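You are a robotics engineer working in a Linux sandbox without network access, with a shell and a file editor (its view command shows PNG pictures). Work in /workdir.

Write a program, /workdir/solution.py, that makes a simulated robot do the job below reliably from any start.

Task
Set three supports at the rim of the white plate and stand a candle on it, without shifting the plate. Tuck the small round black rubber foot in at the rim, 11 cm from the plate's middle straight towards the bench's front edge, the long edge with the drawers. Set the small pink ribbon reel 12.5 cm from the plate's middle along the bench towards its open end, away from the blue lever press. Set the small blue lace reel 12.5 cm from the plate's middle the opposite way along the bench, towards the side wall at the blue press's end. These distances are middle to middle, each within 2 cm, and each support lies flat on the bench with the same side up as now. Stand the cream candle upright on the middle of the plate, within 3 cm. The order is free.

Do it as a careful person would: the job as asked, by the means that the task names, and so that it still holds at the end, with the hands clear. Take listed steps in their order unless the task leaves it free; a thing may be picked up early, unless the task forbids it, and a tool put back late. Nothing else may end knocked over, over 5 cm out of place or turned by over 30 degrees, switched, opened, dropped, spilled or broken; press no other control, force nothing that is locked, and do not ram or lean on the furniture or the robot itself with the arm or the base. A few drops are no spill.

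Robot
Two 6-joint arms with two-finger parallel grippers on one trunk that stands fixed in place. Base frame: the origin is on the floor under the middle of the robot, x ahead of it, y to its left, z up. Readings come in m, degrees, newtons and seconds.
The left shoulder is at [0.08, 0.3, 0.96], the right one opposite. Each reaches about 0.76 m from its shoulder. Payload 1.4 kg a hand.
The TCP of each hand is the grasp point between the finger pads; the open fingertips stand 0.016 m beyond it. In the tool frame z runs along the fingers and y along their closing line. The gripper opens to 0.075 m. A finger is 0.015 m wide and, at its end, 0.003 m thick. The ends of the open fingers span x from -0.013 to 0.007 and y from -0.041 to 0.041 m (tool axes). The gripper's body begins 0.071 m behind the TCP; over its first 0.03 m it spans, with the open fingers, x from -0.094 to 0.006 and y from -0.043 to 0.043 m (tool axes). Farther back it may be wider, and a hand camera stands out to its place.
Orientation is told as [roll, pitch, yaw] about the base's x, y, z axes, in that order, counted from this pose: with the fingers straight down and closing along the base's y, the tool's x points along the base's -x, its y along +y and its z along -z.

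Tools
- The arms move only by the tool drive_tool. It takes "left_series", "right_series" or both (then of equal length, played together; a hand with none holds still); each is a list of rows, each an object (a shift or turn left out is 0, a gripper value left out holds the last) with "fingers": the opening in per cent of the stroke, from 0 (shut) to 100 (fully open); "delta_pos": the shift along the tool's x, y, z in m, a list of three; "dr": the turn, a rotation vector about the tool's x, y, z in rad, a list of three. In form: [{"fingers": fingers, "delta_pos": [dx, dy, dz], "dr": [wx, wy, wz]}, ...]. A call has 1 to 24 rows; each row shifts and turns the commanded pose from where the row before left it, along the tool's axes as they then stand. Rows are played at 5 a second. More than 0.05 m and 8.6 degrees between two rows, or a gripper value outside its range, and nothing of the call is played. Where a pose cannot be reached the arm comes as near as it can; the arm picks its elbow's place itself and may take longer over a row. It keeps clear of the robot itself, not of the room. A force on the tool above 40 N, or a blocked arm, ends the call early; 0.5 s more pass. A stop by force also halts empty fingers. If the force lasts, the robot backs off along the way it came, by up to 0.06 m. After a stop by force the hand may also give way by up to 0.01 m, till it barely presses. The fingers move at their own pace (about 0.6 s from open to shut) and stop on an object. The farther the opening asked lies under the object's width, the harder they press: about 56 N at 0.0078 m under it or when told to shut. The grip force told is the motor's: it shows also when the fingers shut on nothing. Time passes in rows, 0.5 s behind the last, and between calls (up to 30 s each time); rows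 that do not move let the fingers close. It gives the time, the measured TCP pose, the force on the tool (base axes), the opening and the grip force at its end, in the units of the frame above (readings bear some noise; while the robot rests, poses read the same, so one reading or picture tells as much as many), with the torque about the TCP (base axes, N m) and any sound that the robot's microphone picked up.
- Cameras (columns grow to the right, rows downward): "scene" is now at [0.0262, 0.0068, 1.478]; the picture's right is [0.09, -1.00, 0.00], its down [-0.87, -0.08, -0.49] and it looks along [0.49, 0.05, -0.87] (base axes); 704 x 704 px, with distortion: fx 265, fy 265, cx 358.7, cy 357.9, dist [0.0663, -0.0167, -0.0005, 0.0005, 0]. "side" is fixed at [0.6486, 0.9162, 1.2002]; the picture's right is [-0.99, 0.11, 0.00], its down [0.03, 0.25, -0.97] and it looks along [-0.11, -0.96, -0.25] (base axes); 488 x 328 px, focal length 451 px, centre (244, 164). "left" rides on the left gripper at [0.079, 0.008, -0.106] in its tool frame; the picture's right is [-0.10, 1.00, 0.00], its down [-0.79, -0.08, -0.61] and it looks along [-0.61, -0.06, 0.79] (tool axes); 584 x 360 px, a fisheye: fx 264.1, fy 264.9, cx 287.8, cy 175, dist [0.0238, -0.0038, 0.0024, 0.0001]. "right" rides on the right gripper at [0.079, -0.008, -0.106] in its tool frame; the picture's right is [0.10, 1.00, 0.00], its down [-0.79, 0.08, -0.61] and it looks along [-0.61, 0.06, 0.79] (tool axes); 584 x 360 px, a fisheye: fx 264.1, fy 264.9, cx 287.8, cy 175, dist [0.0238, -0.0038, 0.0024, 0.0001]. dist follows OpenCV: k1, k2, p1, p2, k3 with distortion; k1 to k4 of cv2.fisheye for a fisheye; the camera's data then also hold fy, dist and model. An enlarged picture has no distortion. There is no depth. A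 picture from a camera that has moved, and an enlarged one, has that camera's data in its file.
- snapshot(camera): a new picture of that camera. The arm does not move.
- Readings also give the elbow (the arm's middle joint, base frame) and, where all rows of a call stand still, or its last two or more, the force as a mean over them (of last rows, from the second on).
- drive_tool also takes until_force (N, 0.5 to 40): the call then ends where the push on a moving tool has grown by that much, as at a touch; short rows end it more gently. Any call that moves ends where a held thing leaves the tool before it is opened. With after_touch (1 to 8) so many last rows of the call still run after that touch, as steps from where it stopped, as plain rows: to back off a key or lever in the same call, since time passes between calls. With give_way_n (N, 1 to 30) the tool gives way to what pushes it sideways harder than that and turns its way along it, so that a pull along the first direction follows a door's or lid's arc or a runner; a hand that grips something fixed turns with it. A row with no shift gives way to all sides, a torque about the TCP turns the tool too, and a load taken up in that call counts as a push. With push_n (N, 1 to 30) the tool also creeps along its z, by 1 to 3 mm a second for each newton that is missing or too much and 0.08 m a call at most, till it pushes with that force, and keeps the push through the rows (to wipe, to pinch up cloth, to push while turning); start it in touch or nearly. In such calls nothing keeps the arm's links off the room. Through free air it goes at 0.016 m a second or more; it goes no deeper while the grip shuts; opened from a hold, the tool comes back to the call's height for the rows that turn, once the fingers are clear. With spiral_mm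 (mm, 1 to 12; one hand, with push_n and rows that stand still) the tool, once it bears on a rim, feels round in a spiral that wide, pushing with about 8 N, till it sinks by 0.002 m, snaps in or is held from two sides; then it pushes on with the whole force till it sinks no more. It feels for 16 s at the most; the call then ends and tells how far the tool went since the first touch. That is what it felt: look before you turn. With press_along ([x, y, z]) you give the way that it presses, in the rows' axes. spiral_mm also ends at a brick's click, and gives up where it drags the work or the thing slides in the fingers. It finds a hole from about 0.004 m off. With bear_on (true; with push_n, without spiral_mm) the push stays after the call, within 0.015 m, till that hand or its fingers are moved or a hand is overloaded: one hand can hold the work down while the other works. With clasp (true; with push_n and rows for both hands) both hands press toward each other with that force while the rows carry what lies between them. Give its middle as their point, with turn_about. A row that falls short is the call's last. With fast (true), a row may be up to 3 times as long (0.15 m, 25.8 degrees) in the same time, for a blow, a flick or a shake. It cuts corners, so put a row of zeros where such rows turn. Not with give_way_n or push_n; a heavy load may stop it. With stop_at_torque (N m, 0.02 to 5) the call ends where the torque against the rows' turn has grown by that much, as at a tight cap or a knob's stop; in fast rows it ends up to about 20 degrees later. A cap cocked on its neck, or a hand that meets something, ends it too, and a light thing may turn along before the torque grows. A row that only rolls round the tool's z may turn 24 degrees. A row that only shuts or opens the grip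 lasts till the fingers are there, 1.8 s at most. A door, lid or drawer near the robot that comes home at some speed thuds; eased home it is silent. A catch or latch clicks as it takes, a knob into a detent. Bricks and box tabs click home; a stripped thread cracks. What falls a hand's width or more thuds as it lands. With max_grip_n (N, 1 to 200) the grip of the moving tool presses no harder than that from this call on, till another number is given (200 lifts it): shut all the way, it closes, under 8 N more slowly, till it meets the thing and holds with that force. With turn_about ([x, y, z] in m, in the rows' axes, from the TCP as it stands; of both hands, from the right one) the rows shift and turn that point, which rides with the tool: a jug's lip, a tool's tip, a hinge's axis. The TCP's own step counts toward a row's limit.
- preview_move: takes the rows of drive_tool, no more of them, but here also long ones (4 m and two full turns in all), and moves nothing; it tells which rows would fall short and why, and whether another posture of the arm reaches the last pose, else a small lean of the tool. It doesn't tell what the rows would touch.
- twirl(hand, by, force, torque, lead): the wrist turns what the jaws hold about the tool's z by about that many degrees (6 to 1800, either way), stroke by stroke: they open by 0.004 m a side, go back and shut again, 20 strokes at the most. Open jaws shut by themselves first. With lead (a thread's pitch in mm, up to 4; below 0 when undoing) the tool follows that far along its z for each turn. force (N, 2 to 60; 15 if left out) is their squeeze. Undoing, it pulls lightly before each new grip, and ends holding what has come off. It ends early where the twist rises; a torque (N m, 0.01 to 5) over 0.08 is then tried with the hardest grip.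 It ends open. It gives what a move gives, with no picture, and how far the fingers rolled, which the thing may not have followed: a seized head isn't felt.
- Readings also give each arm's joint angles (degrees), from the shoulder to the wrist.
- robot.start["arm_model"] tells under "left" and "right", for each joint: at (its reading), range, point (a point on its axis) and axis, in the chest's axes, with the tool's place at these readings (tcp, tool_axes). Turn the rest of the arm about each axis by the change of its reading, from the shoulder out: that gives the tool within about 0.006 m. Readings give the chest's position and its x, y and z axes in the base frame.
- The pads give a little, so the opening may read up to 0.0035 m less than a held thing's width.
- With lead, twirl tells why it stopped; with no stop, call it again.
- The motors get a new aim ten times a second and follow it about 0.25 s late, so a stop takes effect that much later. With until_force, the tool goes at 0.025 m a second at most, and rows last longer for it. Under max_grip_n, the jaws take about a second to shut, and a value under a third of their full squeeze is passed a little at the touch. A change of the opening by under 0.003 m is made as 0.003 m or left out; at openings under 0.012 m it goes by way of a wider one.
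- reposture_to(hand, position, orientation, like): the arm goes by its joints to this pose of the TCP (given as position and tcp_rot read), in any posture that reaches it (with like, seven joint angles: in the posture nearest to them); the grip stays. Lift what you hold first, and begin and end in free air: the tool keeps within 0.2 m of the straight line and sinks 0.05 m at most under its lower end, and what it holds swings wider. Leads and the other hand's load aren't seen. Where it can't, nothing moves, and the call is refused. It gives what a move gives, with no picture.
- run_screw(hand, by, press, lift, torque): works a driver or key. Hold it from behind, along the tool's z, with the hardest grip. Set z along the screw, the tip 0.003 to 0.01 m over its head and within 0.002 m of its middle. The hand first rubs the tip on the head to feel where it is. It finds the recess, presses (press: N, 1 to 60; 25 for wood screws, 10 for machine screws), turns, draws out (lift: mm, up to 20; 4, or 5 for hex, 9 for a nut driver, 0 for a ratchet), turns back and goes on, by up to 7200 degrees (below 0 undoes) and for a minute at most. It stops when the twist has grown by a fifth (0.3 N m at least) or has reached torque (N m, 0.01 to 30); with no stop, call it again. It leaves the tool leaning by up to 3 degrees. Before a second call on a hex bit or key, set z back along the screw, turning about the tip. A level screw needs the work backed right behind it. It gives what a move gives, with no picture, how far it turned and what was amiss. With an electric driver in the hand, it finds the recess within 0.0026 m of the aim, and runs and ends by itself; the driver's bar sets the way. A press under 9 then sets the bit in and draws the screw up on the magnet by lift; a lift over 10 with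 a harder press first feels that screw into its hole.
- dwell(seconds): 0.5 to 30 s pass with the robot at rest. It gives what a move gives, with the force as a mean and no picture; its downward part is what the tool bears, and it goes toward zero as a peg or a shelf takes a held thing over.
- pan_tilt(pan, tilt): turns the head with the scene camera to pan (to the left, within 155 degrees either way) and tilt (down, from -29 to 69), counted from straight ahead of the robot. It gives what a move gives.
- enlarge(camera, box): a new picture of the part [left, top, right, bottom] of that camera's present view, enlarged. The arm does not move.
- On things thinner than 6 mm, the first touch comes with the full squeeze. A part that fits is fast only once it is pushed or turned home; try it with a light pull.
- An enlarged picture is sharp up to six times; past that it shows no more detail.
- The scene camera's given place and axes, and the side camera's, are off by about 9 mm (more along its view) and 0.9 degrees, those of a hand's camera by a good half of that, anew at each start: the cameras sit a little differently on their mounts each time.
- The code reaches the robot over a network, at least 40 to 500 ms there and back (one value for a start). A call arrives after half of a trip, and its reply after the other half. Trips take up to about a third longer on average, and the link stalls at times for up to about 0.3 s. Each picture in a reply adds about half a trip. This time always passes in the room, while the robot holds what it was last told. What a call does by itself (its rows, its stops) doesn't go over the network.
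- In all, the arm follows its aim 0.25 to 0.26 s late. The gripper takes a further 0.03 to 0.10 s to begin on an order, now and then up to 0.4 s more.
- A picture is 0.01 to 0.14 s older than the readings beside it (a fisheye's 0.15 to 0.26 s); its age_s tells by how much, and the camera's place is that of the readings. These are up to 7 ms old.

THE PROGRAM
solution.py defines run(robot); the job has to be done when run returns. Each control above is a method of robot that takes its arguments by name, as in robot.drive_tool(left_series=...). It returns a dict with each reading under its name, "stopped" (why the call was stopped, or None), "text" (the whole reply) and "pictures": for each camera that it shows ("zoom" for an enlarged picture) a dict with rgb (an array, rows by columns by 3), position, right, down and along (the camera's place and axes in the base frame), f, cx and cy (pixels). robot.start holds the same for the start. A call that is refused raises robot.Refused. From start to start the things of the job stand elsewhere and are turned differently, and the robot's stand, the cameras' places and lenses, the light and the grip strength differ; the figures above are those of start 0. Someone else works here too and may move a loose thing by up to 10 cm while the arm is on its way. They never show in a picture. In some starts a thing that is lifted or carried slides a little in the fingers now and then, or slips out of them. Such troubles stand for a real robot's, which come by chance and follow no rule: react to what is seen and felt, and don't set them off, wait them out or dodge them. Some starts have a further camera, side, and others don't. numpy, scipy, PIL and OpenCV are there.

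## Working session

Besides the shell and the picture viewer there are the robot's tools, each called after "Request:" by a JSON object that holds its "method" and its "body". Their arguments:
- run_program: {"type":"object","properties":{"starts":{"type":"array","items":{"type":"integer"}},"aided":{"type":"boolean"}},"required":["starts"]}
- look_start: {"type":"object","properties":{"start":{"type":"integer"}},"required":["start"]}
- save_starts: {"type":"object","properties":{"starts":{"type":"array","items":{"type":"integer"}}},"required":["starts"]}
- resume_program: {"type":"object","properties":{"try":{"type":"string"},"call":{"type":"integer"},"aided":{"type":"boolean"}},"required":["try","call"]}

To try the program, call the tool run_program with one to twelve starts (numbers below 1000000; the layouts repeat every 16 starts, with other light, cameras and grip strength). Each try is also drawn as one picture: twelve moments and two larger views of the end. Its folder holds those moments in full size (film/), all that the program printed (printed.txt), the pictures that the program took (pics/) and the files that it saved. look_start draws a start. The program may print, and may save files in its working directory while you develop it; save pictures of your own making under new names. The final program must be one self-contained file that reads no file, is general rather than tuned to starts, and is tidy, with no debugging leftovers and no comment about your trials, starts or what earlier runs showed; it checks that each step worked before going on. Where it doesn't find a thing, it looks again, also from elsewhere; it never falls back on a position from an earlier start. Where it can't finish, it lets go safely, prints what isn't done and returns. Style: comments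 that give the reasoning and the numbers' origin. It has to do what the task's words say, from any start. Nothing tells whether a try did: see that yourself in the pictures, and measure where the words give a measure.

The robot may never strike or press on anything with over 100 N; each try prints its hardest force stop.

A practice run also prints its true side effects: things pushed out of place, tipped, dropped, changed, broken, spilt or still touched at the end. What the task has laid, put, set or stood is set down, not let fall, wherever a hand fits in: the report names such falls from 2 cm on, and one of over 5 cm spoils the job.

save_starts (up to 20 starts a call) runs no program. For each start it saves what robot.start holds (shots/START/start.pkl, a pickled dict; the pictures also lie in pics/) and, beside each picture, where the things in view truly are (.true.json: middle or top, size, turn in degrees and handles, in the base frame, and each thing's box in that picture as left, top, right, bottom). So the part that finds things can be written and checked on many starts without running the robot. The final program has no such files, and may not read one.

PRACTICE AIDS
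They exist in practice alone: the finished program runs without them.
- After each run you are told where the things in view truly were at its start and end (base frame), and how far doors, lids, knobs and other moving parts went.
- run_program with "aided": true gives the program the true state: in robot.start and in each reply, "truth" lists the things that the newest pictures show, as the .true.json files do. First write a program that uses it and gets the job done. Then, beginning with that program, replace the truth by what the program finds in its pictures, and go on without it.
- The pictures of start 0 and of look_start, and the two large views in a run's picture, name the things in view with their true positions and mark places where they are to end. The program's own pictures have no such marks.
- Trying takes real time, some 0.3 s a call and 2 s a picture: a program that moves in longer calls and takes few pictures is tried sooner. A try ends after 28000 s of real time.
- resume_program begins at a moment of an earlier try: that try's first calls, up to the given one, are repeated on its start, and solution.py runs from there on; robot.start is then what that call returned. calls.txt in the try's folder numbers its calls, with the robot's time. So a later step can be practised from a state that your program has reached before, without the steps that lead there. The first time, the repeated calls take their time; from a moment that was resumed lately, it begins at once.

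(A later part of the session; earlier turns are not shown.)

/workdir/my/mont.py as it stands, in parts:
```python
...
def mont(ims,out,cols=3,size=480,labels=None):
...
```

Request:
{"method": "run_program", "body": {"starts": [1,3,4,6,12,13], "aided": true}}

```text
start 1: the program ran to its end; ended at 86 s after 65 calls; force stops 0; side effects: none; picture: runs/004_start1/film.png
truly, at the start (base frame, m): rubber foot middle [0.547, -0.262, 0.864], turned 175.0 degrees; bench front edge top [0.455, -0.332, 0.86], turned -90.0 degrees; ribbon reel middle [0.515, 0.384, 0.87], turned 44.0 degrees; bench top top [0.855, -0.332, 0.86], turned -90.0 degrees; lace reel middle [0.514, -0.215, 0.87], turned 44.0 degrees; candle middle [0.539, 0.259, 0.91], turned 32.0 degrees; plate middle [0.618, -0.012, 0.872], turned -90.0 degrees; laundry soap bar middle [0.41, -0.391, 0.877], turned -90.0 degrees; middle bench drawer middle [0.522, -0.332, 0.722], slid to 0.0 (shut 0.0, open 0.328); battery tester contact arm middle [0.468, -0.496, 0.956], turned to 95.0 degrees (shut 0.0, open 95.0); left bench drawer middle [0.522, 0.174, 0.721], slid to 0.0 (shut 0.0, open 0.328); battery tester middle [0.453, -0.531, 0.902], turned -90.0 degrees; battery tester test button middle [0.438, -0.551, 0.877], slid to -0.0 (shut 0.0, open 0.002); rechargeable battery middle [0.663, -0.406, 0.871], turned 17.0 degrees; rechargeable battery middle [0.676, -0.448, 0.871], turned -76.0 degrees; rechargeable battery middle [0.702, -0.396, 0.871], turned 62.0 degrees
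truly, at the end (base frame, m): rubber foot middle [0.547, -0.262, 0.864], turned 175.0 degrees; bench front edge top [0.455, -0.332, 0.86], turned -90.0 degrees; ribbon reel middle [0.515, 0.384, 0.87], turned 44.0 degrees; bench top top [0.855, -0.332, 0.86], turned -90.0 degrees; lace reel middle [0.514, -0.215, 0.87], turned 44.0 degrees; candle middle [0.539, 0.259, 0.91], turned 32.0 degrees; plate middle [0.618, -0.012, 0.872], turned -90.0 degrees; battery tester contact arm middle [0.468, -0.496, 0.956], turned to 95.0 degrees (shut 0.0, open 95.0); battery tester test button middle [0.438, -0.551, 0.877], slid to -0.0 (shut 0.0, open 0.002); battery tester middle [0.453, -0.531, 0.902], turned -90.0 degrees; laundry soap bar middle [0.41, -0.391, 0.877], turned -90.0 degrees; checked tea towel middle [0.472, -0.852, 0.861], its own corners [[0.349, -0.726, 0.861], [0.345, -0.965, 0.861], [0.586, -0.972, 0.861], [0.591, -0.733, 0.861]], 100% lying open; rolled socks middle [0.636, -0.62, 0.883]; rechargeable battery middle [0.658, -0.49, 0.871], turned -174.0 degrees; press stud middle [0.64, -0.758, 0.866], turned -90.0 degrees
truly, parts that move: middle bench drawer slides from 0 (shut) to 328 (open) mm: 0 at the start, 0 to 0 on the way, 0 at the end; battery tester contact arm turns from 0 (shut) to 95 (open) degrees: 95 at the start, 95 to 95 on the way, 95 at the end; left bench drawer slides from 0 (shut) to 328 (open) mm: 0 at the start, 0 to 0 on the way, 0 at the end; battery tester test button slides from 0 (shut) to 2 (open) mm: -0 at the start, -0 to -0 on the way, -0 at the end; wind-up lantern power switch slides from 0 (shut) to 12 (open) mm: -0 at the start, -0 to -0 on the way, -0 at the end; kitchen scale tare button slides from 0 (shut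) to 2 (open) mm: -0 at the start, -0 to -0 on the way, -0 at the end; clothes peg jaw turns from 0 (shut) to 17 (open) degrees: -0 at the start, -0 to -0 on the way, -0 at the end; clothes peg jaw turns from 0 (shut) to 17 (open) degrees: -0 at the start, -0 to -0 on the way, -0 at the end
922] err mm [-1.9 -3.2  0.4] deg [-0.1  0.4  0. ] F [-0.2, -0.9, 1.7] w 0.0318  []
42.4  right cmd [ 0.4874 -0.019   1.02  ] err mm [ -2.3  -1.5 -25.5] deg [-1.3  2.1  0.1] F [1.7, -0.6, 0.9] w 0.0747  ['right hand out of reach, approached as far as the arm can: row 4 (row 4: joint 4 at its end (1 is at the shoulder); short by 0.012 m and 0.0 degrees)']
47.5  right cmd [ 0.27 -0.58  1.04] err mm [ 1.   3.8 -5.4] deg [ 0.3 -1.2  0.2] F [1.9, -2.4, 2.0] w 0.0747  []
50.7  left cmd [0.515 0.384 1.04 ] err mm [-1.5  2.3  2.3] deg [-0.5 -0.4  0.4] F [-10.4, -1.0, -6.0] w 0.075  []
52.4  left cmd [0.515 0.384 0.945] err mm [ 2.9  0.  -3.5] deg [-0.3  0.5 -0.1] F [5.8, 1.1, 1.9] w 0.075  []
54.7  left cmd [0.515 0.384 0.905] err mm [0.7 0.8 4.9] deg [ 0.4 -0.5  0. ] F [5.2, 1.5, 1.3] w 0.075  []
57.7  left cmd [0.515 0.384 1.04 ] err mm [-1.3 -1.1  0. ] deg [ 0.3 -0.8 -0.1] F [-7.9, -1.1, -4.3] w 0.075  []
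60.3  left cmd [0.6024 0.1279 1.02  ] err mm [-14.3  44.9  12.9] deg [-0.7 -1.7  5. ] F [-6.7, 1.6, -1.8] w 0.075  ["left hand out of reach, approached as far as the arm can: row 9 (row 9: the arm can't take that pose from this posture; short by 0.02 m and 2.0 degree"]
62.2  left cmd [0.618 0.123 0.922] err mm [-4.5  1.5 -2.3] deg [0.1 1.2 0.1] F [0.2, 0.2, 2.5] w 0.0312  []
65.3  left cmd [0.6024 0.1279 1.02  ] err mm [  6.4  -2.1 -51.3] deg [-0.2 -0.5  0. ] F [-6.5, 2.0, 0.0] w 0.075  ["left hand out of reach, approached as far as the arm can: row 3 (row 3: the arm can't take that pose from this posture; short by 0.026 m and 0.0 degre"]
67.6  left cmd [0.4693 0.265  1.04  ] err mm [ -0.2  -1.7 -11.8] deg [ 0.7  3.2 -0.4] F [5.6, -1.3, 3.3] w 0.075  []
68.8  left cmd [0.4693 0.265  0.9916] err mm [ 3.6 -0.1  5.7] deg [ 0.  -1.1 -0.2] F [6.5, -1.1, 2.6] w 0.075  []
71.1  left cmd [0.5003 0.2623 0.9665] err mm [-6.1  1.2 -2.4] deg [0.1 0.1 0. ] F [-6.7, 0.3, -1.3] w 0.075  []
73.6  left cmd [0.4693 0.265  1.04  ] err mm [ 4.1  0.  -5.2] deg [ 0.1  0.2 -0.1] F [-0.9, -0.7, -3.5] w 0.075  []
76.5  left cmd [ 5.977e-01 -6.000e-04  1.020e+00] err mm [ 0.8  4.1 12. ] deg [-0.7 -1.   0.8] F [-11.6, 6.5, -5.8] w 0.075  []
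77.8  left cmd [ 0.618 -0.012  0.992] err mm [-0.2 -0.1  0.7] deg [ 0.1  0.1 -0. ] F [-12.0, 6.9, -3.4] w 0.048  []
80.7  left cmd [ 5.977e-01 -6.000e-04  1.020e+00] err mm [ 1.  -0.9 -6.1] deg [ 0.5  0.8 -0. ] F [12.6, -5.7, 4.4] w 0.075  []
86.1  left cmd [0.27 0.58 1.04] err mm [ 4.1 -0.5 -0.5] deg [ 0.2 -0.9 -0.4] F [-1.7, -3.8, -3.3] w 0.075  []

start 3: the program ran to its end; ended at 83 s after 66 calls; force stops 0; side effects: none; picture: runs/004_start3/film.png
truly, at the start (base frame, m): rubber foot middle [0.564, -0.333, 0.864], turned 141.0 degrees; bench front edge top [0.505, -0.182, 0.86], turned -90.0 degrees; ribbon reel middle [0.412, 0.37, 0.87], turned -99.0 degrees; bench top top [0.905, -0.182, 0.86], turned -90.0 degrees; lace reel middle [0.495, -0.118, 0.87], turned 23.0 degrees; candle middle [0.484, 0.456, 0.91], turned 158.0 degrees; plate middle [0.677, 0.104, 0.872], turned -90.0 degrees; battery tester middle [0.503, -0.495, 0.902], turned -90.0 degrees; laundry soap bar middle [0.46, -0.355, 0.877], turned -90.0 degrees; battery tester contact arm middle [0.518, -0.46, 0.956], turned to 95.0 degrees (shut 0.0, open 95.0); left bench drawer middle [0.572, 0.324, 0.721], slid to 0.0 (shut 0.0, open 0.328); checked tea towel middle [0.522, -0.702, 0.861], its own corners [[0.399, -0.576, 0.861], [0.395, -0.815, 0.861], [0.636, -0.822, 0.861], [0.641, -0.583, 0.861]], 100% lying open; rolled socks middle [0.686, -0.47, 0.883]; right bench drawer middle [0.572, -0.689, 0.721], slid to 0.0 (shut 0.0, open 0.328); press stud middle [0.69, -0.608, 0.866], turned -90.0 degrees; press stud middle [0.697, -0.64, 0.866], turned -90.0 degrees
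truly, at the end (base frame, m): rubber foot middle [0.564, -0.333, 0.864], turned 141.0 degrees; bench front edge top [0.505, -0.182, 0.86], turned -90.0 degrees; ribbon reel middle [0.436, 0.439, 0.87], turned -101.0 degrees; bench top top [0.905, -0.182, 0.86], turned -90.0 degrees; lace reel middle [0.495, -0.118, 0.87], turned 23.0 degrees; candle middle [0.484, 0.456, 0.91], turned 158.0 degrees; plate middle [0.677, 0.104, 0.872], turned -90.0 degrees; battery tester test button middle [0.488, -0.515, 0.877], slid to -0.0 (shut 0.0, open 0.002); battery tester contact arm middle [0.518, -0.46, 0.956], turned to 95.0 degrees (shut 0.0, open 95.0); battery tester middle [0.503, -0.495, 0.902], turned -90.0 degrees; laundry soap bar middle [0.46, -0.355, 0.877], turned -90.0 degrees; checked tea towel middle [0.522, -0.702, 0.861], its own corners [[0.399, -0.576, 0.861], [0.395, -0.815, 0.861], [0.636, -0.822, 0.861], [0.641, -0.583, 0.861]], 100% lying open; curtain rings drawer middle [0.07, -0.884, 1.019], slid to 0.0 (shut 0.0, open 0.117); thimbles drawer middle [0.07, -0.884, 1.103], slid to 0.0 (shut 0.0, open 0.117)
truly, parts that move: battery tester contact arm turns from 0 (shut) to 95 (open) degrees: 95 at the start, 95 to 95 on the way, 95 at the end; left bench drawer slides from 0 (shut) to 328 (open) mm: 0 at the start, 0 to 0 on the way, 0 at the end; right bench drawer slides from 0 (shut) to 328 (open) mm: 0 at the start, 0 to 0 on the way, 0 at the end; battery tester test button slides from 0 (shut) to 2 (open) mm: -0 at the start, -0 to -0 on the way, -0 at the end; middle bench drawer slides from 0 (shut) to 328 (open) mm: 0 at the start, 0 to 0 on the way, 0 at the end; battery charger power switch slides from 0 (shut) to 12 (open) mm: 0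 at the start, 0 to 0 on the way, 0 at the end; wind-up lantern power switch slides from 0 (shut) to 12 (open) mm: -0 at the start, -0 to -0 on the way, -0 at the end; kitchen scale tare button slides from 0 (shut) to 2 (open) mm: -0 at the start, -0 to -0 on the way, -0 at the end
e"]
38.4  right cmd [0.557 0.104 0.922] err mm [-3.9 -7.8 -2.1] deg [-0.5  0.6  0.1] F [-12.9, -10.0, -2.4] w 0.0317  []
40.8  right cmd [0.5405 0.0906 1.02  ] err mm [  4.4  -0.4 -48.1] deg [-0.8  1.1  0.3] F [-5.0, -4.4, -1.3] w 0.0749  ['right hand out of reach, approached as far as the arm can: row 3 (row 3: the arm is stretched; short by 0.013 m and 0.0 degrees)']
47.3  right cmd [ 0.27 -0.58  1.04] err mm [1.  7.5 1.5] deg [ 0.1 -1.   0.2] F [-3.7, 6.1, -5.0] w 0.0749  []
50.0  left cmd [0.412 0.37  1.04 ] err mm [-0.6  2.1  3.2] deg [-0.3 -0.3  0. ] F [0.9, -0.2, 0.8] w 0.0749  []
51.6  left cmd [0.412 0.37  0.945] err mm [-0.7 -0.4  0.9] deg [ 0.1 -0.2 -0.1] F [1.0, 1.0, 1.5] w 0.0749  []
53.4  left cmd [0.412 0.37  0.905] err mm [ 3.5  0.7 -0.5] deg [ 0.1 -0.3 -0.1] F [0.2, 0.0, 3.0] w 0.0749  []
55.9  left cmd [0.412 0.37  1.04 ] err mm [-2.8  0.  -7.5] deg [-0.2  1.   0.1] F [-2.7, -0.8, -4.4] w 0.0749  []
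58.7  left cmd [0.6578 0.2409 1.02  ] err mm [-20.1  12.3  21. ] deg [-0.1 -3.   2. ] F [-9.4, 1.1, -2.3] w 0.0749  ["left hand out of reach, approached as far as the arm can: row 10 (row 10: the arm can't take that pose from this posture; short by 0.027 m and 2.0 deg"]
60.4  left cmd [0.677 0.239 0.922] err mm [ -6.9   1.8 -15.1] deg [0.1 2.5 0.5] F [11.9, -0.7, 1.4] w 0.0315  []
62.8  left cmd [0.6578 0.2409 1.02  ] err mm [  1.9   0.3 -64.5] deg [ 0.2  2.3 -0.1] F [0.0, 0.7, -0.2] w 0.0746  ["left hand out of reach, approached as far as the arm can: row 3 (row 3: the arm can't take that pose from this posture; short by 0.029 m and 1.0 degre"]
65.8  left cmd [0.4165 0.4312 1.04  ] err mm [2.9 4.2 2.4] deg [ 0.1 -0.8 -0.3] F [4.1, 0.1, 2.2] w 0.0746  []
66.9  left cmd [0.4165 0.4312 0.9892] err mm [-1.1 -2.3  2.7] deg [-0.  -0.3 -0.3] F [-3.4, 0.0, -0.6] w 0.0746  []
68.8  left cmd [0.4465 0.4422 0.9651] err mm [-4.1 -2.8 -7.3] deg [-0.4  0.6 -0.2] F [-4.4, -1.6, -1.4] w 0.0746  []
70.8  left cmd [0.4165 0.4312 1.04  ] err mm [ 2.7  0.2 -2.7] deg [-0.2  0.5  0.1] F [-0.6, 0.7, -4.1] w 0.0746  []
74.5  left cmd [0.6542 0.1113 1.02  ] err mm [ 2.8  3.2 14.5] deg [-0.1 -1.7  0.8] F [-14.2, 5.6, -5.2] w 0.0746  []
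75.8  left cmd [0.677 0.104 0.992] err mm [-2.7  3.5 -3.1] deg [0.6 0.6 0.2] F [-14.3, 5.0, -3.3] w 0.0476  []
78.0  left cmd [0.6542 0.1113 1.02  ] err mm [  3.4  -0.6 -13.5] deg [ 0.4  1.4 -0.5] F [14.6, -3.7, 3.6] w 0.0746  []
82.9  left cmd [0.27 0.58 1.04] err mm [ 2.1 -4.9 -3.2] deg [-0.3 -1.5 -0.4] F [1.8, 1.1, 0.5] w 0.0746  []

start 4: the program ran to its end; ended at 70 s after 65 calls; force stops 0; side effects: none; picture: runs/004_start4/film.png
truly, at the start (base frame, m): rubber foot middle [0.481, -0.308, 0.864], turned 112.0 degrees; bench front edge top [0.405, -0.282, 0.86], turned -90.0 degrees; ribbon reel middle [0.524, 0.35, 0.87], turned 141.0 degrees; bench top top [0.805, -0.282, 0.86], turned -90.0 degrees; lace reel middle [0.337, -0.239, 0.87], turned -97.0 degrees; candle middle [0.512, 0.277, 0.91], turned -40.0 degrees; plate middle [0.549, -0.087, 0.872], turned -90.0 degrees; battery tester test button middle [0.388, -0.543, 0.877], slid to -0.0 (shut 0.0, open 0.002); battery tester middle [0.403, -0.523, 0.902], turned -90.0 degrees; battery tester contact arm middle [0.418, -0.488, 0.956], turned to 95.0 degrees (shut 0.0, open 95.0); laundry soap bar middle [0.357, -0.391, 0.877], turned -90.0 degrees; left bench drawer middle [0.472, 0.224, 0.721], slid to 0.0 (shut 0.0, open 0.328); rolled socks middle [0.586, -0.57, 0.883]; checked tea towel middle [0.422, -0.802, 0.861], its own corners [[0.299, -0.676, 0.861], [0.295, -0.915, 0.861], [0.536, -0.922, 0.861], [0.541, -0.683, 0.861]], 100% lying open; rechargeable battery middle [0.608, -0.44, 0.871], turned -174.0 degrees; right bench drawer middle [0.472, -0.789, 0.721], slid to 0.0 (shut 0.0, open 0.328)
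truly, at the end (base frame, m): rubber foot middle [0.481, -0.308, 0.864], turned 112.0 degrees; bench front edge top [0.405, -0.282, 0.86], turned -90.0 degrees; ribbon reel middle [0.524, 0.35, 0.87], turned 141.0 degrees; bench top top [0.805, -0.282, 0.86], turned -90.0 degrees; lace reel middle [0.337, -0.239, 0.87], turned -97.0 degrees; candle middle [0.505, 0.263, 0.91], turned -39.0 degrees; plate middle [0.549, -0.087, 0.872], turned -90.0 degrees; battery tester contact arm middle [0.418, -0.488, 0.956], turned to 95.0 degrees (shut 0.0, open 95.0); battery tester test button middle [0.388, -0.543, 0.877], slid to -0.0 (shut 0.0, open 0.002); battery tester middle [0.403, -0.523, 0.902], turned -90.0 degrees; laundry soap bar middle [0.357, -0.391, 0.877], turned -90.0 degrees; checked tea towel middle [0.422, -0.802, 0.861], its own corners [[0.299, -0.676, 0.861], [0.295, -0.915, 0.861], [0.536, -0.922, 0.861], [0.541, -0.683, 0.861]], 100% lying open; rolled socks middle [0.586, -0.57, 0.883]; press stud middle [0.59, -0.708, 0.866], turned -90.0 degrees; rechargeable battery middle [0.608, -0.44, 0.871], turned -174.0 degrees; press stud middle [0.597, -0.74, 0.866], turned -90.0 degrees
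truly, parts that move: battery tester test button slides from 0 (shut) to 2 (open) mm: -0 at the start, -0 to -0 on the way, -0 at the end; battery tester contact arm turns from 0 (shut) to 95 (open) degrees: 95 at the start, 95 to 95 on the way, 95 at the end; left bench drawer slides from 0 (shut) to 328 (open) mm: 0 at the start, 0 to 0 on the way, 0 at the end; right bench drawer slides from 0 (shut) to 328 (open) mm: 0 at the start, 0 to 0 on the way, 0 at the end; middle bench drawer slides from 0 (shut) to 328 (open) mm: 0 at the start, 0 to 0 on the way, 0 at the end; kitchen scale tare button slides from 0 (shut) to 2 (open) mm: -0 at the start, -0 to -0 on the way, -0 at the end; clothes peg jaw turns from 0 (shut) to 17 (open) degrees: -0 at the start, -0 to -0 on the way, -0 at the end; clothes peg jaw turns from 0 (shut) to 17 (open) degrees: -0 at the start, -0 to -0 on the way, -0 at the end
] F [-4.8, 0.9, -4.2] w 0.075  []
29.4  right cmd [ 0.418  -0.0933  1.02  ] err mm [-3.  -3.  -1.2] deg [0.  1.1 0.2] F [-3.8, -3.0, -1.1] w 0.075  []
30.9  right cmd [ 0.429 -0.087  0.922] err mm [4.5 1.4 4.9] deg [ 0.7 -0.8 -0. ] F [0.7, 0.0, 2.1] w 0.0317  []
33.1  right cmd [ 0.418  -0.0933  1.02  ] err mm [ -1.1   0.7 -12.4] deg [-1.1  1.   0.3] F [0.3, -0.7, -3.0] w 0.075  []
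37.3  right cmd [ 0.27 -0.58  1.04] err mm [-1.2  3.7  1.9] deg [ 0.1 -0.9  0.1] F [-2.7, 5.8, -3.8] w 0.075  []
40.4  left cmd [0.524 0.35  1.04 ] err mm [1.8 1.9 5.1] deg [-0.3 -0.9  0.4] F [-11.1, -1.1, -5.0] w 0.075  []
42.0  left cmd [0.524 0.35  0.945] err mm [ 4.2  1.3 -3. ] deg [-0.2 -0.2 -0.1] F [0.3, 1.0, 0.6] w 0.0749  []
43.5  left cmd [0.524 0.35  0.905] err mm [1.  2.2 6.7] deg [-0.1 -0.9  0.4] F [3.0, 1.3, 2.3] w 0.075  []
45.6  left cmd [0.524 0.35  1.04 ] err mm [-2.6 -2.7 -4.1] deg [-0.1  0.9 -0.4] F [-11.3, -0.5, -7.0] w 0.075  []
47.9  left cmd [0.5377 0.0538 1.02  ] err mm [ 9.6 76.3 11.2] deg [-1.9 -3.8  9.1] F [-6.3, 2.1, -2.7] w 0.075  ['left hand out of reach, approached as far as the arm can: row 8 (row 8: joint 4 at its end (1 is at the shoulder); short by 0.025 m and 3.0 degrees)']
49.6  left cmd [0.549 0.048 0.922] err mm [-21.6  12.   -7. ] deg [1.9 4.1 0.4] F [2.4, -0.9, 3.2] w 0.0317  []
51.3  left cmd [0.5377 0.0538 1.02  ] err mm [ -6.    1.7 -59.2] deg [0.4 1.8 0.2] F [-4.8, 3.2, -1.7] w 0.075  ["left hand out of reach, approached as far as the arm can: row 2 (row 2: the arm can't take that pose from this posture; short by 0.006 m and 0.0 degre"]
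54.0  left cmd [0.4452 0.2804 1.04  ] err mm [ 0.3 -1.1 -1.4] deg [ 0.6  1.5 -0.3] F [6.4, -1.2, 3.7] w 0.075  []
55.1  left cmd [0.4452 0.2804 0.9952] err mm [ 0.9 -0.4 -0.1] deg [ 0.3 -0.  -0.1] F [5.3, -0.6, 2.1] w 0.075  []
56.6  left cmd [0.4749 0.2789 0.9685] err mm [-5.4  0.3 -1.3] deg [ 0.1  0.1 -0.2] F [-4.3, 0.0, -0.9] w 0.075  []
58.3  left cmd [0.4452 0.2804 1.04  ] err mm [ 3.   0.5 -4.4] deg [ 0.1  0.2 -0.1] F [-2.5, -0.9, -4.4] w 0.075  []
61.7  left cmd [ 0.5315 -0.0732  1.02  ] err mm [3.5 2.2 9.2] deg [-0.3 -0.5  0.8] F [-0.3, -0.1, -0.5] w 0.075  []
62.7  left cmd [ 0.549 -0.087  0.992] err mm [0.8 1.3 2.9] deg [-0.1 -0.4 -0. ] F [-11.6, 9.5, -3.8] w 0.048  []
64.5  left cmd [ 0.5315 -0.0732  1.02  ] err mm [ 3.3 -1.4 -9.8] deg [ 0.5  0.5 -0.1] F [7.7, -4.9, 3.0] w 0.075  []
70.2  left cmd [0.27 0.58 1.04] err mm [ 1.8 -2.   1. ] deg [-0.4 -0.5 -0.7] F [-4.6, -5.7, -5.4] w 0.075  []

start 6: the program ran to its end; ended at 64 s after 65 calls; force stops 0; side effects: none; picture: runs/004_start6/film.png
truly, at the start (base frame, m): rubber foot middle [0.524, -0.375, 0.864], turned 156.0 degrees; bench front edge top [0.455, -0.432, 0.86], turned -90.0 degrees; ribbon reel middle [0.427, 0.227, 0.87], turned 46.0 degrees; bench top top [0.855, -0.432, 0.86], turned -90.0 degrees; lace reel middle [0.438, -0.333, 0.87], turned 122.0 degrees; candle middle [0.506, 0.34, 0.91], turned -120.0 degrees; plate middle [0.615, -0.054, 0.872], turned -90.0 degrees; laundry soap bar middle [0.41, -0.52, 0.877], turned -90.0 degrees; battery tester contact arm middle [0.468, -0.625, 0.956], turned to 95.0 degrees (shut 0.0, open 95.0); battery tester middle [0.453, -0.66, 0.902], turned -90.0 degrees; middle bench drawer middle [0.522, -0.432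, 0.722], slid to 0.0 (shut 0.0, open 0.328); left bench drawer middle [0.522, 0.074, 0.721], slid to 0.0 (shut 0.0, open 0.328); rechargeable battery middle [0.658, -0.59, 0.871], turned -174.0 degrees; rechargeable battery middle [0.663, -0.506, 0.871], turned 17.0 degrees; rechargeable battery middle [0.676, -0.548, 0.871], turned -76.0 degrees; rolled socks middle [0.636, -0.72, 0.883]
truly, at the end (base frame, m): rubber foot middle [0.524, -0.375, 0.864], turned 156.0 degrees; bench front edge top [0.455, -0.432, 0.86], turned -90.0 degrees; ribbon reel middle [0.427, 0.227, 0.87], turned 46.0 degrees; bench top top [0.855, -0.432, 0.86], turned -90.0 degrees; lace reel middle [0.438, -0.333, 0.87], turned 122.0 degrees; candle middle [0.506, 0.34, 0.91], turned -120.0 degrees; plate middle [0.615, -0.054, 0.872], turned -90.0 degrees; laundry soap bar middle [0.41, -0.52, 0.877], turned -90.0 degrees; battery tester contact arm middle [0.468, -0.625, 0.956], turned to 95.0 degrees (shut 0.0, open 95.0); battery tester test button middle [0.438, -0.68, 0.877], slid to -0.0 (shut 0.0, open 0.002); battery tester middle [0.453, -0.66, 0.902], turned -90.0 degrees; rechargeable battery middle [0.658, -0.59, 0.871], turned -174.0 degrees; rolled socks middle [0.636, -0.72, 0.883]; middle bench drawer middle [0.522, -0.432, 0.722], slid to 0.0 (shut 0.0, open 0.328); rechargeable battery middle [0.663, -0.506, 0.871], turned 17.0 degrees; rechargeable battery middle [0.676, -0.548, 0.871], turned -76.0 degrees
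truly, parts that move: battery tester contact arm turns from 0 (shut) to 95 (open) degrees: 95 at the start, 95 to 95 on the way, 95 at the end; middle bench drawer slides from 0 (shut) to 328 (open) mm: 0 at the start, 0 to 0 on the way, 0 at the end; left bench drawer slides from 0 (shut) to 328 (open) mm: 0 at the start, 0 to 0 on the way, 0 at the end; battery tester test button slides from 0 (shut) to 2 (open) mm: -0 at the start, -0 to -0 on the way, -0 at the end; wind-up lantern power switch slides from 0 (shut) to 12 (open) mm: -0 at the start, -0 to -0 on the way, -0 at the end; kitchen scale tare button slides from 0 (shut) to 2 (open) mm: -0 at the start, -0 to -0 on the way, -0 at the end; clothes peg jaw turns from 0 (shut) to 17 (open) degrees: -0 at the start, -0 to -0 on the way, -0 at the end
-5.9] w 0.0751  []
26.2  right cmd [ 0.484  -0.0602  1.02  ] err mm [-0.4 -1.5  2.3] deg [ 0.5  0.  -0.3] F [-9.7, -6.5, -4.9] w 0.0751  []
27.6  right cmd [ 0.495 -0.054  0.922] err mm [ 0.8  0.  -1.5] deg [0.  0.5 0. ] F [3.5, 2.9, 1.8] w 0.0313  []
29.2  right cmd [ 0.484  -0.0602  1.02  ] err mm [-1.7  0.4  3.9] deg [ 0.2 -0.7  0.3] F [-8.6, -5.7, -5.4] w 0.0751  []
33.6  right cmd [ 0.27 -0.58  1.04] err mm [-2.9  2.8  3.3] deg [-0.8  0.5 -0.1] F [1.7, -2.2, 2.5] w 0.0751  []
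36.8  left cmd [0.427 0.227 1.04 ] err mm [-1.2  1.8 -2.7] deg [-0.3  0.7  0.5] F [-4.1, 1.1, -4.0] w 0.0751  []
38.2  left cmd [0.427 0.227 0.945] err mm [7.1 0.9 8.5] deg [-0.2 -1.1  0.1] F [0.3, 0.2, 2.4] w 0.0751  []
39.3  left cmd [0.427 0.227 0.905] err mm [0.6 1.3 0.1] deg [ 0.1 -0.2 -0.2] F [1.2, 0.2, 3.0] w 0.0751  []
41.1  left cmd [0.427 0.227 1.04 ] err mm [ 0.  -0.7 -7.7] deg [ 0.3  0.3 -0.3] F [-2.1, 1.5, -2.8] w 0.0751  []
43.2  left cmd [0.599  0.0873 1.02  ] err mm [-24.1  21.5  -3.2] deg [0.4 1.1 1.8] F [4.7, -2.3, 1.9] w 0.0751  ["left hand out of reach, approached as far as the arm can: row 8 (row 8: the arm can't take that pose from this posture; short by 0.027 m and 1.0 degre"]
44.6  left cmd [0.615 0.081 0.922] err mm [ 2.8 -2.4 17. ] deg [-0.5 -1.3 -0.1] F [-7.2, 3.3, -0.4] w 0.0319  []
46.1  left cmd [0.599  0.0873 1.02  ] err mm [ 16.9  -7.6 -74.5] deg [-0.3 -0.7 -0.2] F [2.4, -1.0, -0.1] w 0.0751  ["left hand out of reach, approached as far as the arm can: row 1 (row 1: the arm can't take that pose from this posture; short by 0.009 m and 0.0 degre"]
49.1  left cmd [0.4326 0.3334 1.04  ] err mm [ 2.9 -2.4  3.3] deg [ 0.2 -0.4 -0.3] F [4.9, 0.6, 2.5] w 0.0751  []
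50.1  left cmd [0.4326 0.3334 0.9866] err mm [-1.7  0.5  2.6] deg [-0.  -0.3 -0.1] F [0.4, -0.1, 3.6] w 0.0751  []
51.2  left cmd [0.4652 0.3363 0.9637] err mm [ -9.1  -0.5 -10.2] deg [-0.3  1.7 -0.2] F [-4.3, 0.4, -1.0] w 0.0751  []
52.6  left cmd [0.4326 0.3334 1.04  ] err mm [4.9 2.6 0.9] deg [ 0.2 -0.9  0.2] F [0.5, 0.3, -1.5] w 0.0751  []
55.9  left cmd [ 0.5943 -0.0408  1.02  ] err mm [ 2.9  1.3 14.5] deg [-0.7 -0.8  0.5] F [-8.1, 5.4, -3.9] w 0.0751  []
57.0  left cmd [ 0.615 -0.054  0.992] err mm [-3.   1.7 -5.8] deg [0.5 0.6 0. ] F [5.2, -2.0, 2.0] w 0.0481  []
58.2  left cmd [ 0.5943 -0.0408  1.02  ] err mm [  3.9  -2.1 -14.1] deg [0.6 0.8 0.1] F [1.6, -0.2, -2.2] w 0.0751  []
63.8  left cmd [0.27 0.58 1.04] err mm [ 3.9  0.1 -0.7] deg [-0.3 -1.2 -0.8] F [-0.9, -1.7, -1.2] w 0.0751  []

start 12: the program ran to its end; ended at 79 s after 66 calls; force stops 0; side effects: none; picture: runs/004_start12/film.png
truly, at the start (base frame, m): rubber foot middle [0.547, -0.267, 0.864], turned 38.0 degrees; bench front edge top [0.505, -0.332, 0.86], turned -90.0 degrees; ribbon reel middle [0.55, 0.136, 0.87], turned 121.0 degrees; bench top top [0.905, -0.332, 0.86], turned -90.0 degrees; lace reel middle [0.483, -0.384, 0.87], turned -4.0 degrees; candle middle [0.547, 0.339, 0.91], turned -106.0 degrees; plate middle [0.666, -0.109, 0.872], turned -90.0 degrees; laundry soap bar middle [0.432, -0.47, 0.877], turned -90.0 degrees; battery tester test button middle [0.46, -0.63, 0.877], slid to -0.0 (shut 0.0, open 0.002); battery tester middle [0.475, -0.61, 0.902], turned -90.0 degrees; battery tester contact arm middle [0.49, -0.575, 0.956], turned to 95.0 degrees (shut 0.0, open 95.0); left bench drawer middle [0.572, 0.174, 0.721], slid to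 0.0 (shut 0.0, open 0.328); checked tea towel middle [0.522, -0.852, 0.861], its own corners [[0.399, -0.726, 0.861], [0.395, -0.965, 0.861], [0.636, -0.972, 0.861], [0.641, -0.733, 0.861]], 100% lying open; middle bench drawer middle [0.572, -0.332, 0.722], slid to 0.0 (shut 0.0, open 0.328); rolled socks middle [0.686, -0.62, 0.883]; rechargeable battery middle [0.708, -0.49, 0.871], turned -174.0 degrees
truly, at the end (base frame, m): rubber foot middle [0.547, -0.267, 0.864], turned 38.0 degrees; bench front edge top [0.505, -0.332, 0.86], turned -90.0 degrees; ribbon reel middle [0.55, 0.136, 0.87], turned 121.0 degrees; bench top top [0.905, -0.332, 0.86], turned -90.0 degrees; lace reel middle [0.483, -0.384, 0.87], turned -4.0 degrees; candle middle [0.547, 0.339, 0.91], turned -106.0 degrees; plate middle [0.666, -0.109, 0.872], turned -90.0 degrees; battery tester contact arm middle [0.49, -0.575, 0.956], turned to 95.0 degrees (shut 0.0, open 95.0); laundry soap bar middle [0.432, -0.47, 0.877], turned -90.0 degrees; battery tester test button middle [0.46, -0.63, 0.877], slid to -0.0 (shut 0.0, open 0.002); battery tester middle [0.475, -0.61, 0.902], turned -90.0 degrees; checked tea towel middle [0.522, -0.852, 0.861], its own corners [[0.399, -0.726, 0.861], [0.395, -0.965, 0.861], [0.636, -0.972, 0.861], [0.641, -0.733, 0.861]], 100% lying open; rolled socks middle [0.686, -0.62, 0.883]
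truly, parts that move: battery tester test button slides from 0 (shut) to 2 (open) mm: -0 at the start, -0 to -0 on the way, -0 at the end; battery tester contact arm turns from 0 (shut) to 95 (open) degrees: 95 at the start, 95 to 95 on the way, 95 at the end; left bench drawer slides from 0 (shut) to 328 (open) mm: 0 at the start, 0 to 0 on the way, 0 at the end; middle bench drawer slides from 0 (shut) to 328 (open) mm: 0 at the start, 0 to 0 on the way, 0 at the end; kitchen scale tare button slides from 0 (shut) to 2 (open) mm: -0 at the start, -0 to -0 on the way, -0 at the end; clothes peg jaw turns from 0 (shut) to 17 (open) degrees: -0 at the start, -0 to -0 on the way, -0 at the end; wind-up lantern power switch slides from 0 (shut) to 12 (open) mm: -0 at the start, -0 to -0 on the way, -0 at the end; clothes peg jaw turns from 0 (shut) to 17 (open) degrees: -0 at the start, -0 to -0 on the way, -0 at the end
5.6  right cmd [ 0.5342 -0.1136  1.02  ] err mm [-0.7  0.8 -1.7] deg [ 0.2 -0.9  0.2] F [-5.7, -2.4, -0.9] w 0.0749  ["right hand out of reach, approached as far as the arm can: row 4 (row 4: the arm can't take that pose from this posture; short by 0.007 m and 0.0 degr"]
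40.0  right cmd [ 0.27 -0.58  1.04] err mm [0.7 0.6 0.7] deg [-0.5  0.4 -0.1] F [-4.1, 4.6, -3.8] w 0.0749  []
44.4  left cmd [0.55  0.136 1.04 ] err mm [-1.5  4.2  1.6] deg [-0.2  0.1  0.6] F [0.5, -0.3, 0.3] w 0.0749  []
46.0  left cmd [0.55  0.136 0.945] err mm [ 5.  -0.6  6.5] deg [-0.2 -0.7 -0.1] F [-0.7, 1.1, 2.7] w 0.0749  []
47.8  left cmd [0.55  0.136 0.905] err mm [-0.2 -0.2 -0.3] deg [ 0.  -0.3 -0.2] F [1.0, 0.2, 1.7] w 0.0749  []
50.2  left cmd [0.55  0.136 1.04 ] err mm [  0.6  -1.4 -16.4] deg [ 0.5  1.6 -0.3] F [-2.8, 2.4, -3.5] w 0.0749  []
52.0  left cmd [0.6448 0.0356 1.02  ] err mm [-6.5  7.6 29.3] deg [-1.4 -3.2  0.5] F [-2.0, 0.8, 0.4] w 0.0749  ['left hand out of reach, approached as far as the arm can: row 5 (row 5: the arm is stretched; short by 0.012 m and 0.0 degrees)']
53.8  left cmd [0.666 0.026 0.922] err mm [ -6.9   3.2 -10.1] deg [ 0.8  1.7 -0.1] F [-14.8, 7.2, -2.2] w 0.0319  []
56.4  left cmd [0.6448 0.0356 1.02  ] err mm [  1.    0.2 -44. ] deg [1.1 2.3 0.1] F [-0.8, 0.8, 0.2] w 0.0749  ['left hand out of reach, approached as far as the arm can: row 4 (row 4: the arm is stretched; short by 0.027 m and 0.0 degrees)']
59.7  left cmd [0.4627 0.3322 1.04  ] err mm [ 0.5 -2.4 -0.1] deg [-0.7 -0.9  0.1] F [5.7, -0.1, 3.4] w 0.0749  []
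61.0  left cmd [0.4627 0.3322 0.9658] err mm [0.5 0.2 6.6] deg [-0.1 -0.8 -0.1] F [-0.6, -0.5, 4.4] w 0.0749  []
62.9  left cmd [0.5002 0.3352 0.9521] err mm [-4.9 -0.5 -7.1] deg [-0.2  0.6  0. ] F [-4.7, -0.1, 0.5] w 0.0749  []
65.1  left cmd [0.4627 0.3322 1.04  ] err mm [ 3.1 -0.2 -4.5] deg [-0.   0.4  0. ] F [0.8, -0.9, -2.2] w 0.0749  []
69.0  left cmd [ 0.6426 -0.0932  1.02  ] err mm [1.1 4.2 9.2] deg [-0.6 -1.2  0.4] F [-12.6, 9.6, -4.5] w 0.0749  []
70.3  left cmd [ 0.666 -0.109  0.992] err mm [-10.7   7.8  26.2] deg [-0.6 -1.3 -0. ] F [-5.2, 4.2, -1.2] w 0.0479  ['left hand out of reach, approached as far as the arm can: row 2 (row 2: the arm is stretched; short by 0.021 m and 1.0 degrees)']
72.3  left cmd [ 0.6426 -0.0932  1.02  ] err mm [ -2.    1.5 -39.8] deg [ 2.9  4.  -0. ] F [13.6, -8.3, 0.8] w 0.0749  []
79.0  left cmd [0.27 0.58 1.04] err mm [  4.5  -2.4 -10.8] deg [-1.7 -3.2 -0.5] F [-3.8, -6.3, -5.3] w 0.0749  []

start 13: the program ran to its end; ended at 65 s after 65 calls; force stops 0; side effects: none; picture: runs/004_start13/film.png
truly, at the start (base frame, m): rubber foot middle [0.546, -0.4, 0.864], turned 76.0 degrees; bench front edge top [0.455, -0.282, 0.86], turned -90.0 degrees; ribbon reel middle [0.466, 0.33, 0.87], turned 129.0 degrees; bench top top [0.855, -0.282, 0.86], turned -90.0 degrees; lace reel middle [0.471, -0.126, 0.87], turned -138.0 degrees; candle middle [0.552, 0.316, 0.91], turned -53.0 degrees; plate middle [0.641, -0.052, 0.872], turned -90.0 degrees; battery tester test button middle [0.438, -0.552, 0.877], slid to -0.0 (shut 0.0, open 0.002); battery tester middle [0.453, -0.532, 0.902], turned -90.0 degrees; battery tester contact arm middle [0.468, -0.497, 0.956], turned to 95.0 degrees (shut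 0.0, open 95.0); laundry soap bar middle [0.41, -0.392, 0.877], turned -90.0 degrees; left bench drawer middle [0.522, 0.224, 0.721], slid to 0.0 (shut 0.0, open 0.328); checked tea towel middle [0.472, -0.802, 0.861], its own corners [[0.349, -0.676, 0.861], [0.345, -0.915, 0.861], [0.586, -0.922, 0.861], [0.591, -0.683, 0.861]], 100% lying open; rolled socks middle [0.636, -0.57, 0.883]; rechargeable battery middle [0.658, -0.44, 0.871], turned -174.0 degrees; middle bench drawer middle [0.522, -0.282, 0.722], slid to 0.0 (shut 0.0, open 0.328)
truly, at the end (base frame, m): rubber foot middle [0.546, -0.4, 0.864], turned 76.0 degrees; bench front edge top [0.455, -0.282, 0.86], turned -90.0 degrees; ribbon reel middle [0.466, 0.33, 0.87], turned 129.0 degrees; bench top top [0.855, -0.282, 0.86], turned -90.0 degrees; lace reel middle [0.495, -0.049, 0.87], turned -143.0 degrees; candle middle [0.552, 0.316, 0.91], turned -53.0 degrees; plate middle [0.641, -0.052, 0.872], turned -90.0 degrees; battery tester contact arm middle [0.468, -0.497, 0.956], turned to 95.0 degrees (shut 0.0, open 95.0); battery tester test button middle [0.438, -0.552, 0.877], slid to -0.0 (shut 0.0, open 0.002); battery tester middle [0.453, -0.532, 0.902], turned -90.0 degrees; laundry soap bar middle [0.41, -0.392, 0.877], turned -90.0 degrees; checked tea towel middle [0.472, -0.802, 0.861], its own corners [[0.349, -0.676, 0.861], [0.345, -0.915, 0.861], [0.586, -0.922, 0.861], [0.591, -0.683, 0.861]], 100% lying open; rolled socks middle [0.636, -0.57, 0.883]; press stud middle [0.64, -0.708, 0.866], turned -90.0 degrees; rechargeable battery middle [0.658, -0.44, 0.871], turned -174.0 degrees
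truly, parts that move: battery tester test button slides from 0 (shut) to 2 (open) mm: -0 at the start, -0 to -0 on the way, -0 at the end; battery tester contact arm turns from 0 (shut) to 95 (open) degrees: 95 at the start, 95 to 95 on the way, 95 at the end; left bench drawer slides from 0 (shut) to 328 (open) mm: 0 at the start, 0 to 0 on the way, 0 at the end; middle bench drawer slides from 0 (shut) to 328 (open) mm: 0 at the start, 0 to 0 on the way, 0 at the end; kitchen scale tare button slides from 0 (shut) to 2 (open) mm: -0 at the start, -0 to -0 on the way, -0 at the end; clothes peg jaw turns from 0 (shut) to 17 (open) degrees: -0 at the start, -0 to -0 on the way, -0 at the end; wind-up lantern power switch slides from 0 (shut) to 12 (open) mm: -0 at the start, -0 to -0 on the way, -0 at the end; clothes peg jaw turns from 0 (shut) to 17 (open) degrees: -0 at the start, -0 to -0 on the way, -0 at the end
far as the arm can: row 12 (row 12: joint 4 at its end (1 is at the shoulder); short by 0.031 m and 3.0 degrees']
29.4  right cmd [ 0.521 -0.052  0.922] err mm [-49.4 -20.8 -34.3] deg [-4.5 10.9 -0.1] F [9.7, 4.3, 0.2] w 0.0311  []
31.2  right cmd [ 0.5098 -0.058   1.02  ] err mm [ 4.3  3.1 15.2] deg [ 2.  -4.1  0.2] F [-2.7, -1.6, -1.4] w 0.0749  []
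35.8  right cmd [ 0.27 -0.58  1.04] err mm [-5.9 -1.  17.5] deg [-1.4  1.4  0.1] F [-2.8, 4.7, -3.2] w 0.0749  []
38.5  left cmd [0.466 0.33  1.04 ] err mm [-0.9 -0.5 -0.6] deg [-0.5  0.2  0.2] F [-1.1, 1.0, -0.7] w 0.0749  []
39.9  left cmd [0.466 0.33  0.945] err mm [5.5 0.9 7.9] deg [ 0.1 -0.9 -0. ] F [1.3, 0.4, 2.8] w 0.0749  []
41.0  left cmd [0.466 0.33  0.905] err mm [ 0.1  0.4 -0.2] deg [ 0.3 -0.3  0.2] F [-3.8, 0.3, 1.8] w 0.0749  []
42.8  left cmd [0.466 0.33  1.04 ] err mm [  0.9  -0.3 -12. ] deg [ 0.2  1.3 -0.3] F [-2.6, 0.7, -4.0] w 0.0749  []
45.4  left cmd [0.6229 0.0897 1.02  ] err mm [-17.9  23.8  15.2] deg [-0.4 -1.2  2.9] F [-2.7, 1.8, 0.4] w 0.0749  ["left hand out of reach, approached as far as the arm can: row 10 (row 10: the arm can't take that pose from this posture; short by 0.028 m and 2.0 deg"]
47.0  left cmd [0.641 0.083 0.922] err mm [-3.4  2.2 -1.3] deg [ 0.2  0.1 -0.1] F [-14.2, 5.7, -1.6] w 0.0315  []
48.5  left cmd [0.6229 0.0897 1.02  ] err mm [  6.7  -1.8 -50.6] deg [ 0.  -0.2 -0.3] F [-3.0, 1.2, -0.1] w 0.0749  ["left hand out of reach, approached as far as the arm can: row 3 (row 3: the arm can't take that pose from this posture; short by 0.025 m and 0.0 degre"]
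51.0  left cmd [0.4741 0.3135 1.04  ] err mm [ 4.1 -0.5 -4. ] deg [-0.1  1.2 -0. ] F [2.9, -0.1, -0.9] w 0.0749  []
52.0  left cmd [0.4741 0.3135 0.98  ] err mm [0.7 0.8 6.6] deg [ 0.3 -1.4 -0.1] F [0.1, -1.0, 3.5] w 0.0749  []
53.1  left cmd [0.5087 0.3146 0.96  ] err mm [-7.1 -1.  -7.4] deg [ 0.1  1.2 -0.2] F [-5.5, -0.2, 0.3] w 0.0749  []
54.7  left cmd [0.4741 0.3135 1.04  ] err mm [ 4.   0.1 -5.9] deg [ 0.1  0.3 -0.1] F [-0.8, -0.5, -3.8] w 0.0749  []
57.8  left cmd [ 0.6188 -0.0385  1.02  ] err mm [ 2.   2.2 16.4] deg [-0.8 -1.   0.9] F [-13.7, 8.4, -5.3] w 0.0749  []
58.8  left cmd [ 0.641 -0.052  0.992] err mm [-2.6  1.  -1.8] deg [ 0.2  0.  -0.2] F [4.9, -3.1, 1.9] w 0.0479  []
60.0  left cmd [ 0.6188 -0.0385  1.02  ] err mm [  4.7  -1.4 -13.1] deg [ 0.7  0.8 -0.4] F [11.5, -6.6, 2.3] w 0.0749  []
65.4  left cmd [0.27 0.58 1.04] err mm [-1.3 -3.6  4.6] deg [-0.2 -0.8  0.2] F [-3.1, -5.0, -4.9] w 0.0749  []
```

```bash
cd /workdir; cat > my/show.py <<'E'
import sys; sys.path.insert(0,'my')
from base import *; from mont import mont
ims=[];lab=[]
for s in sys.argv[1].split(','):
    log=pickle.load(open(f'runs/004_start{s}/log.pkl','rb'))
    for tag,k,r in log:
        if any(tag.endswith(t) for t in sys.argv[2].split(',')):
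            for c in r['pictures'].values(): ims.append(c['rgb'][:,:,::-1].copy()); lab.append(s+' '+tag)
mont(ims,'my/m.png',int(sys.argv[3]),int(sys.argv[4]),lab)
E
python3 my/show.py 1,12 pick0,place0 4 440
```

```text
(no output)
```

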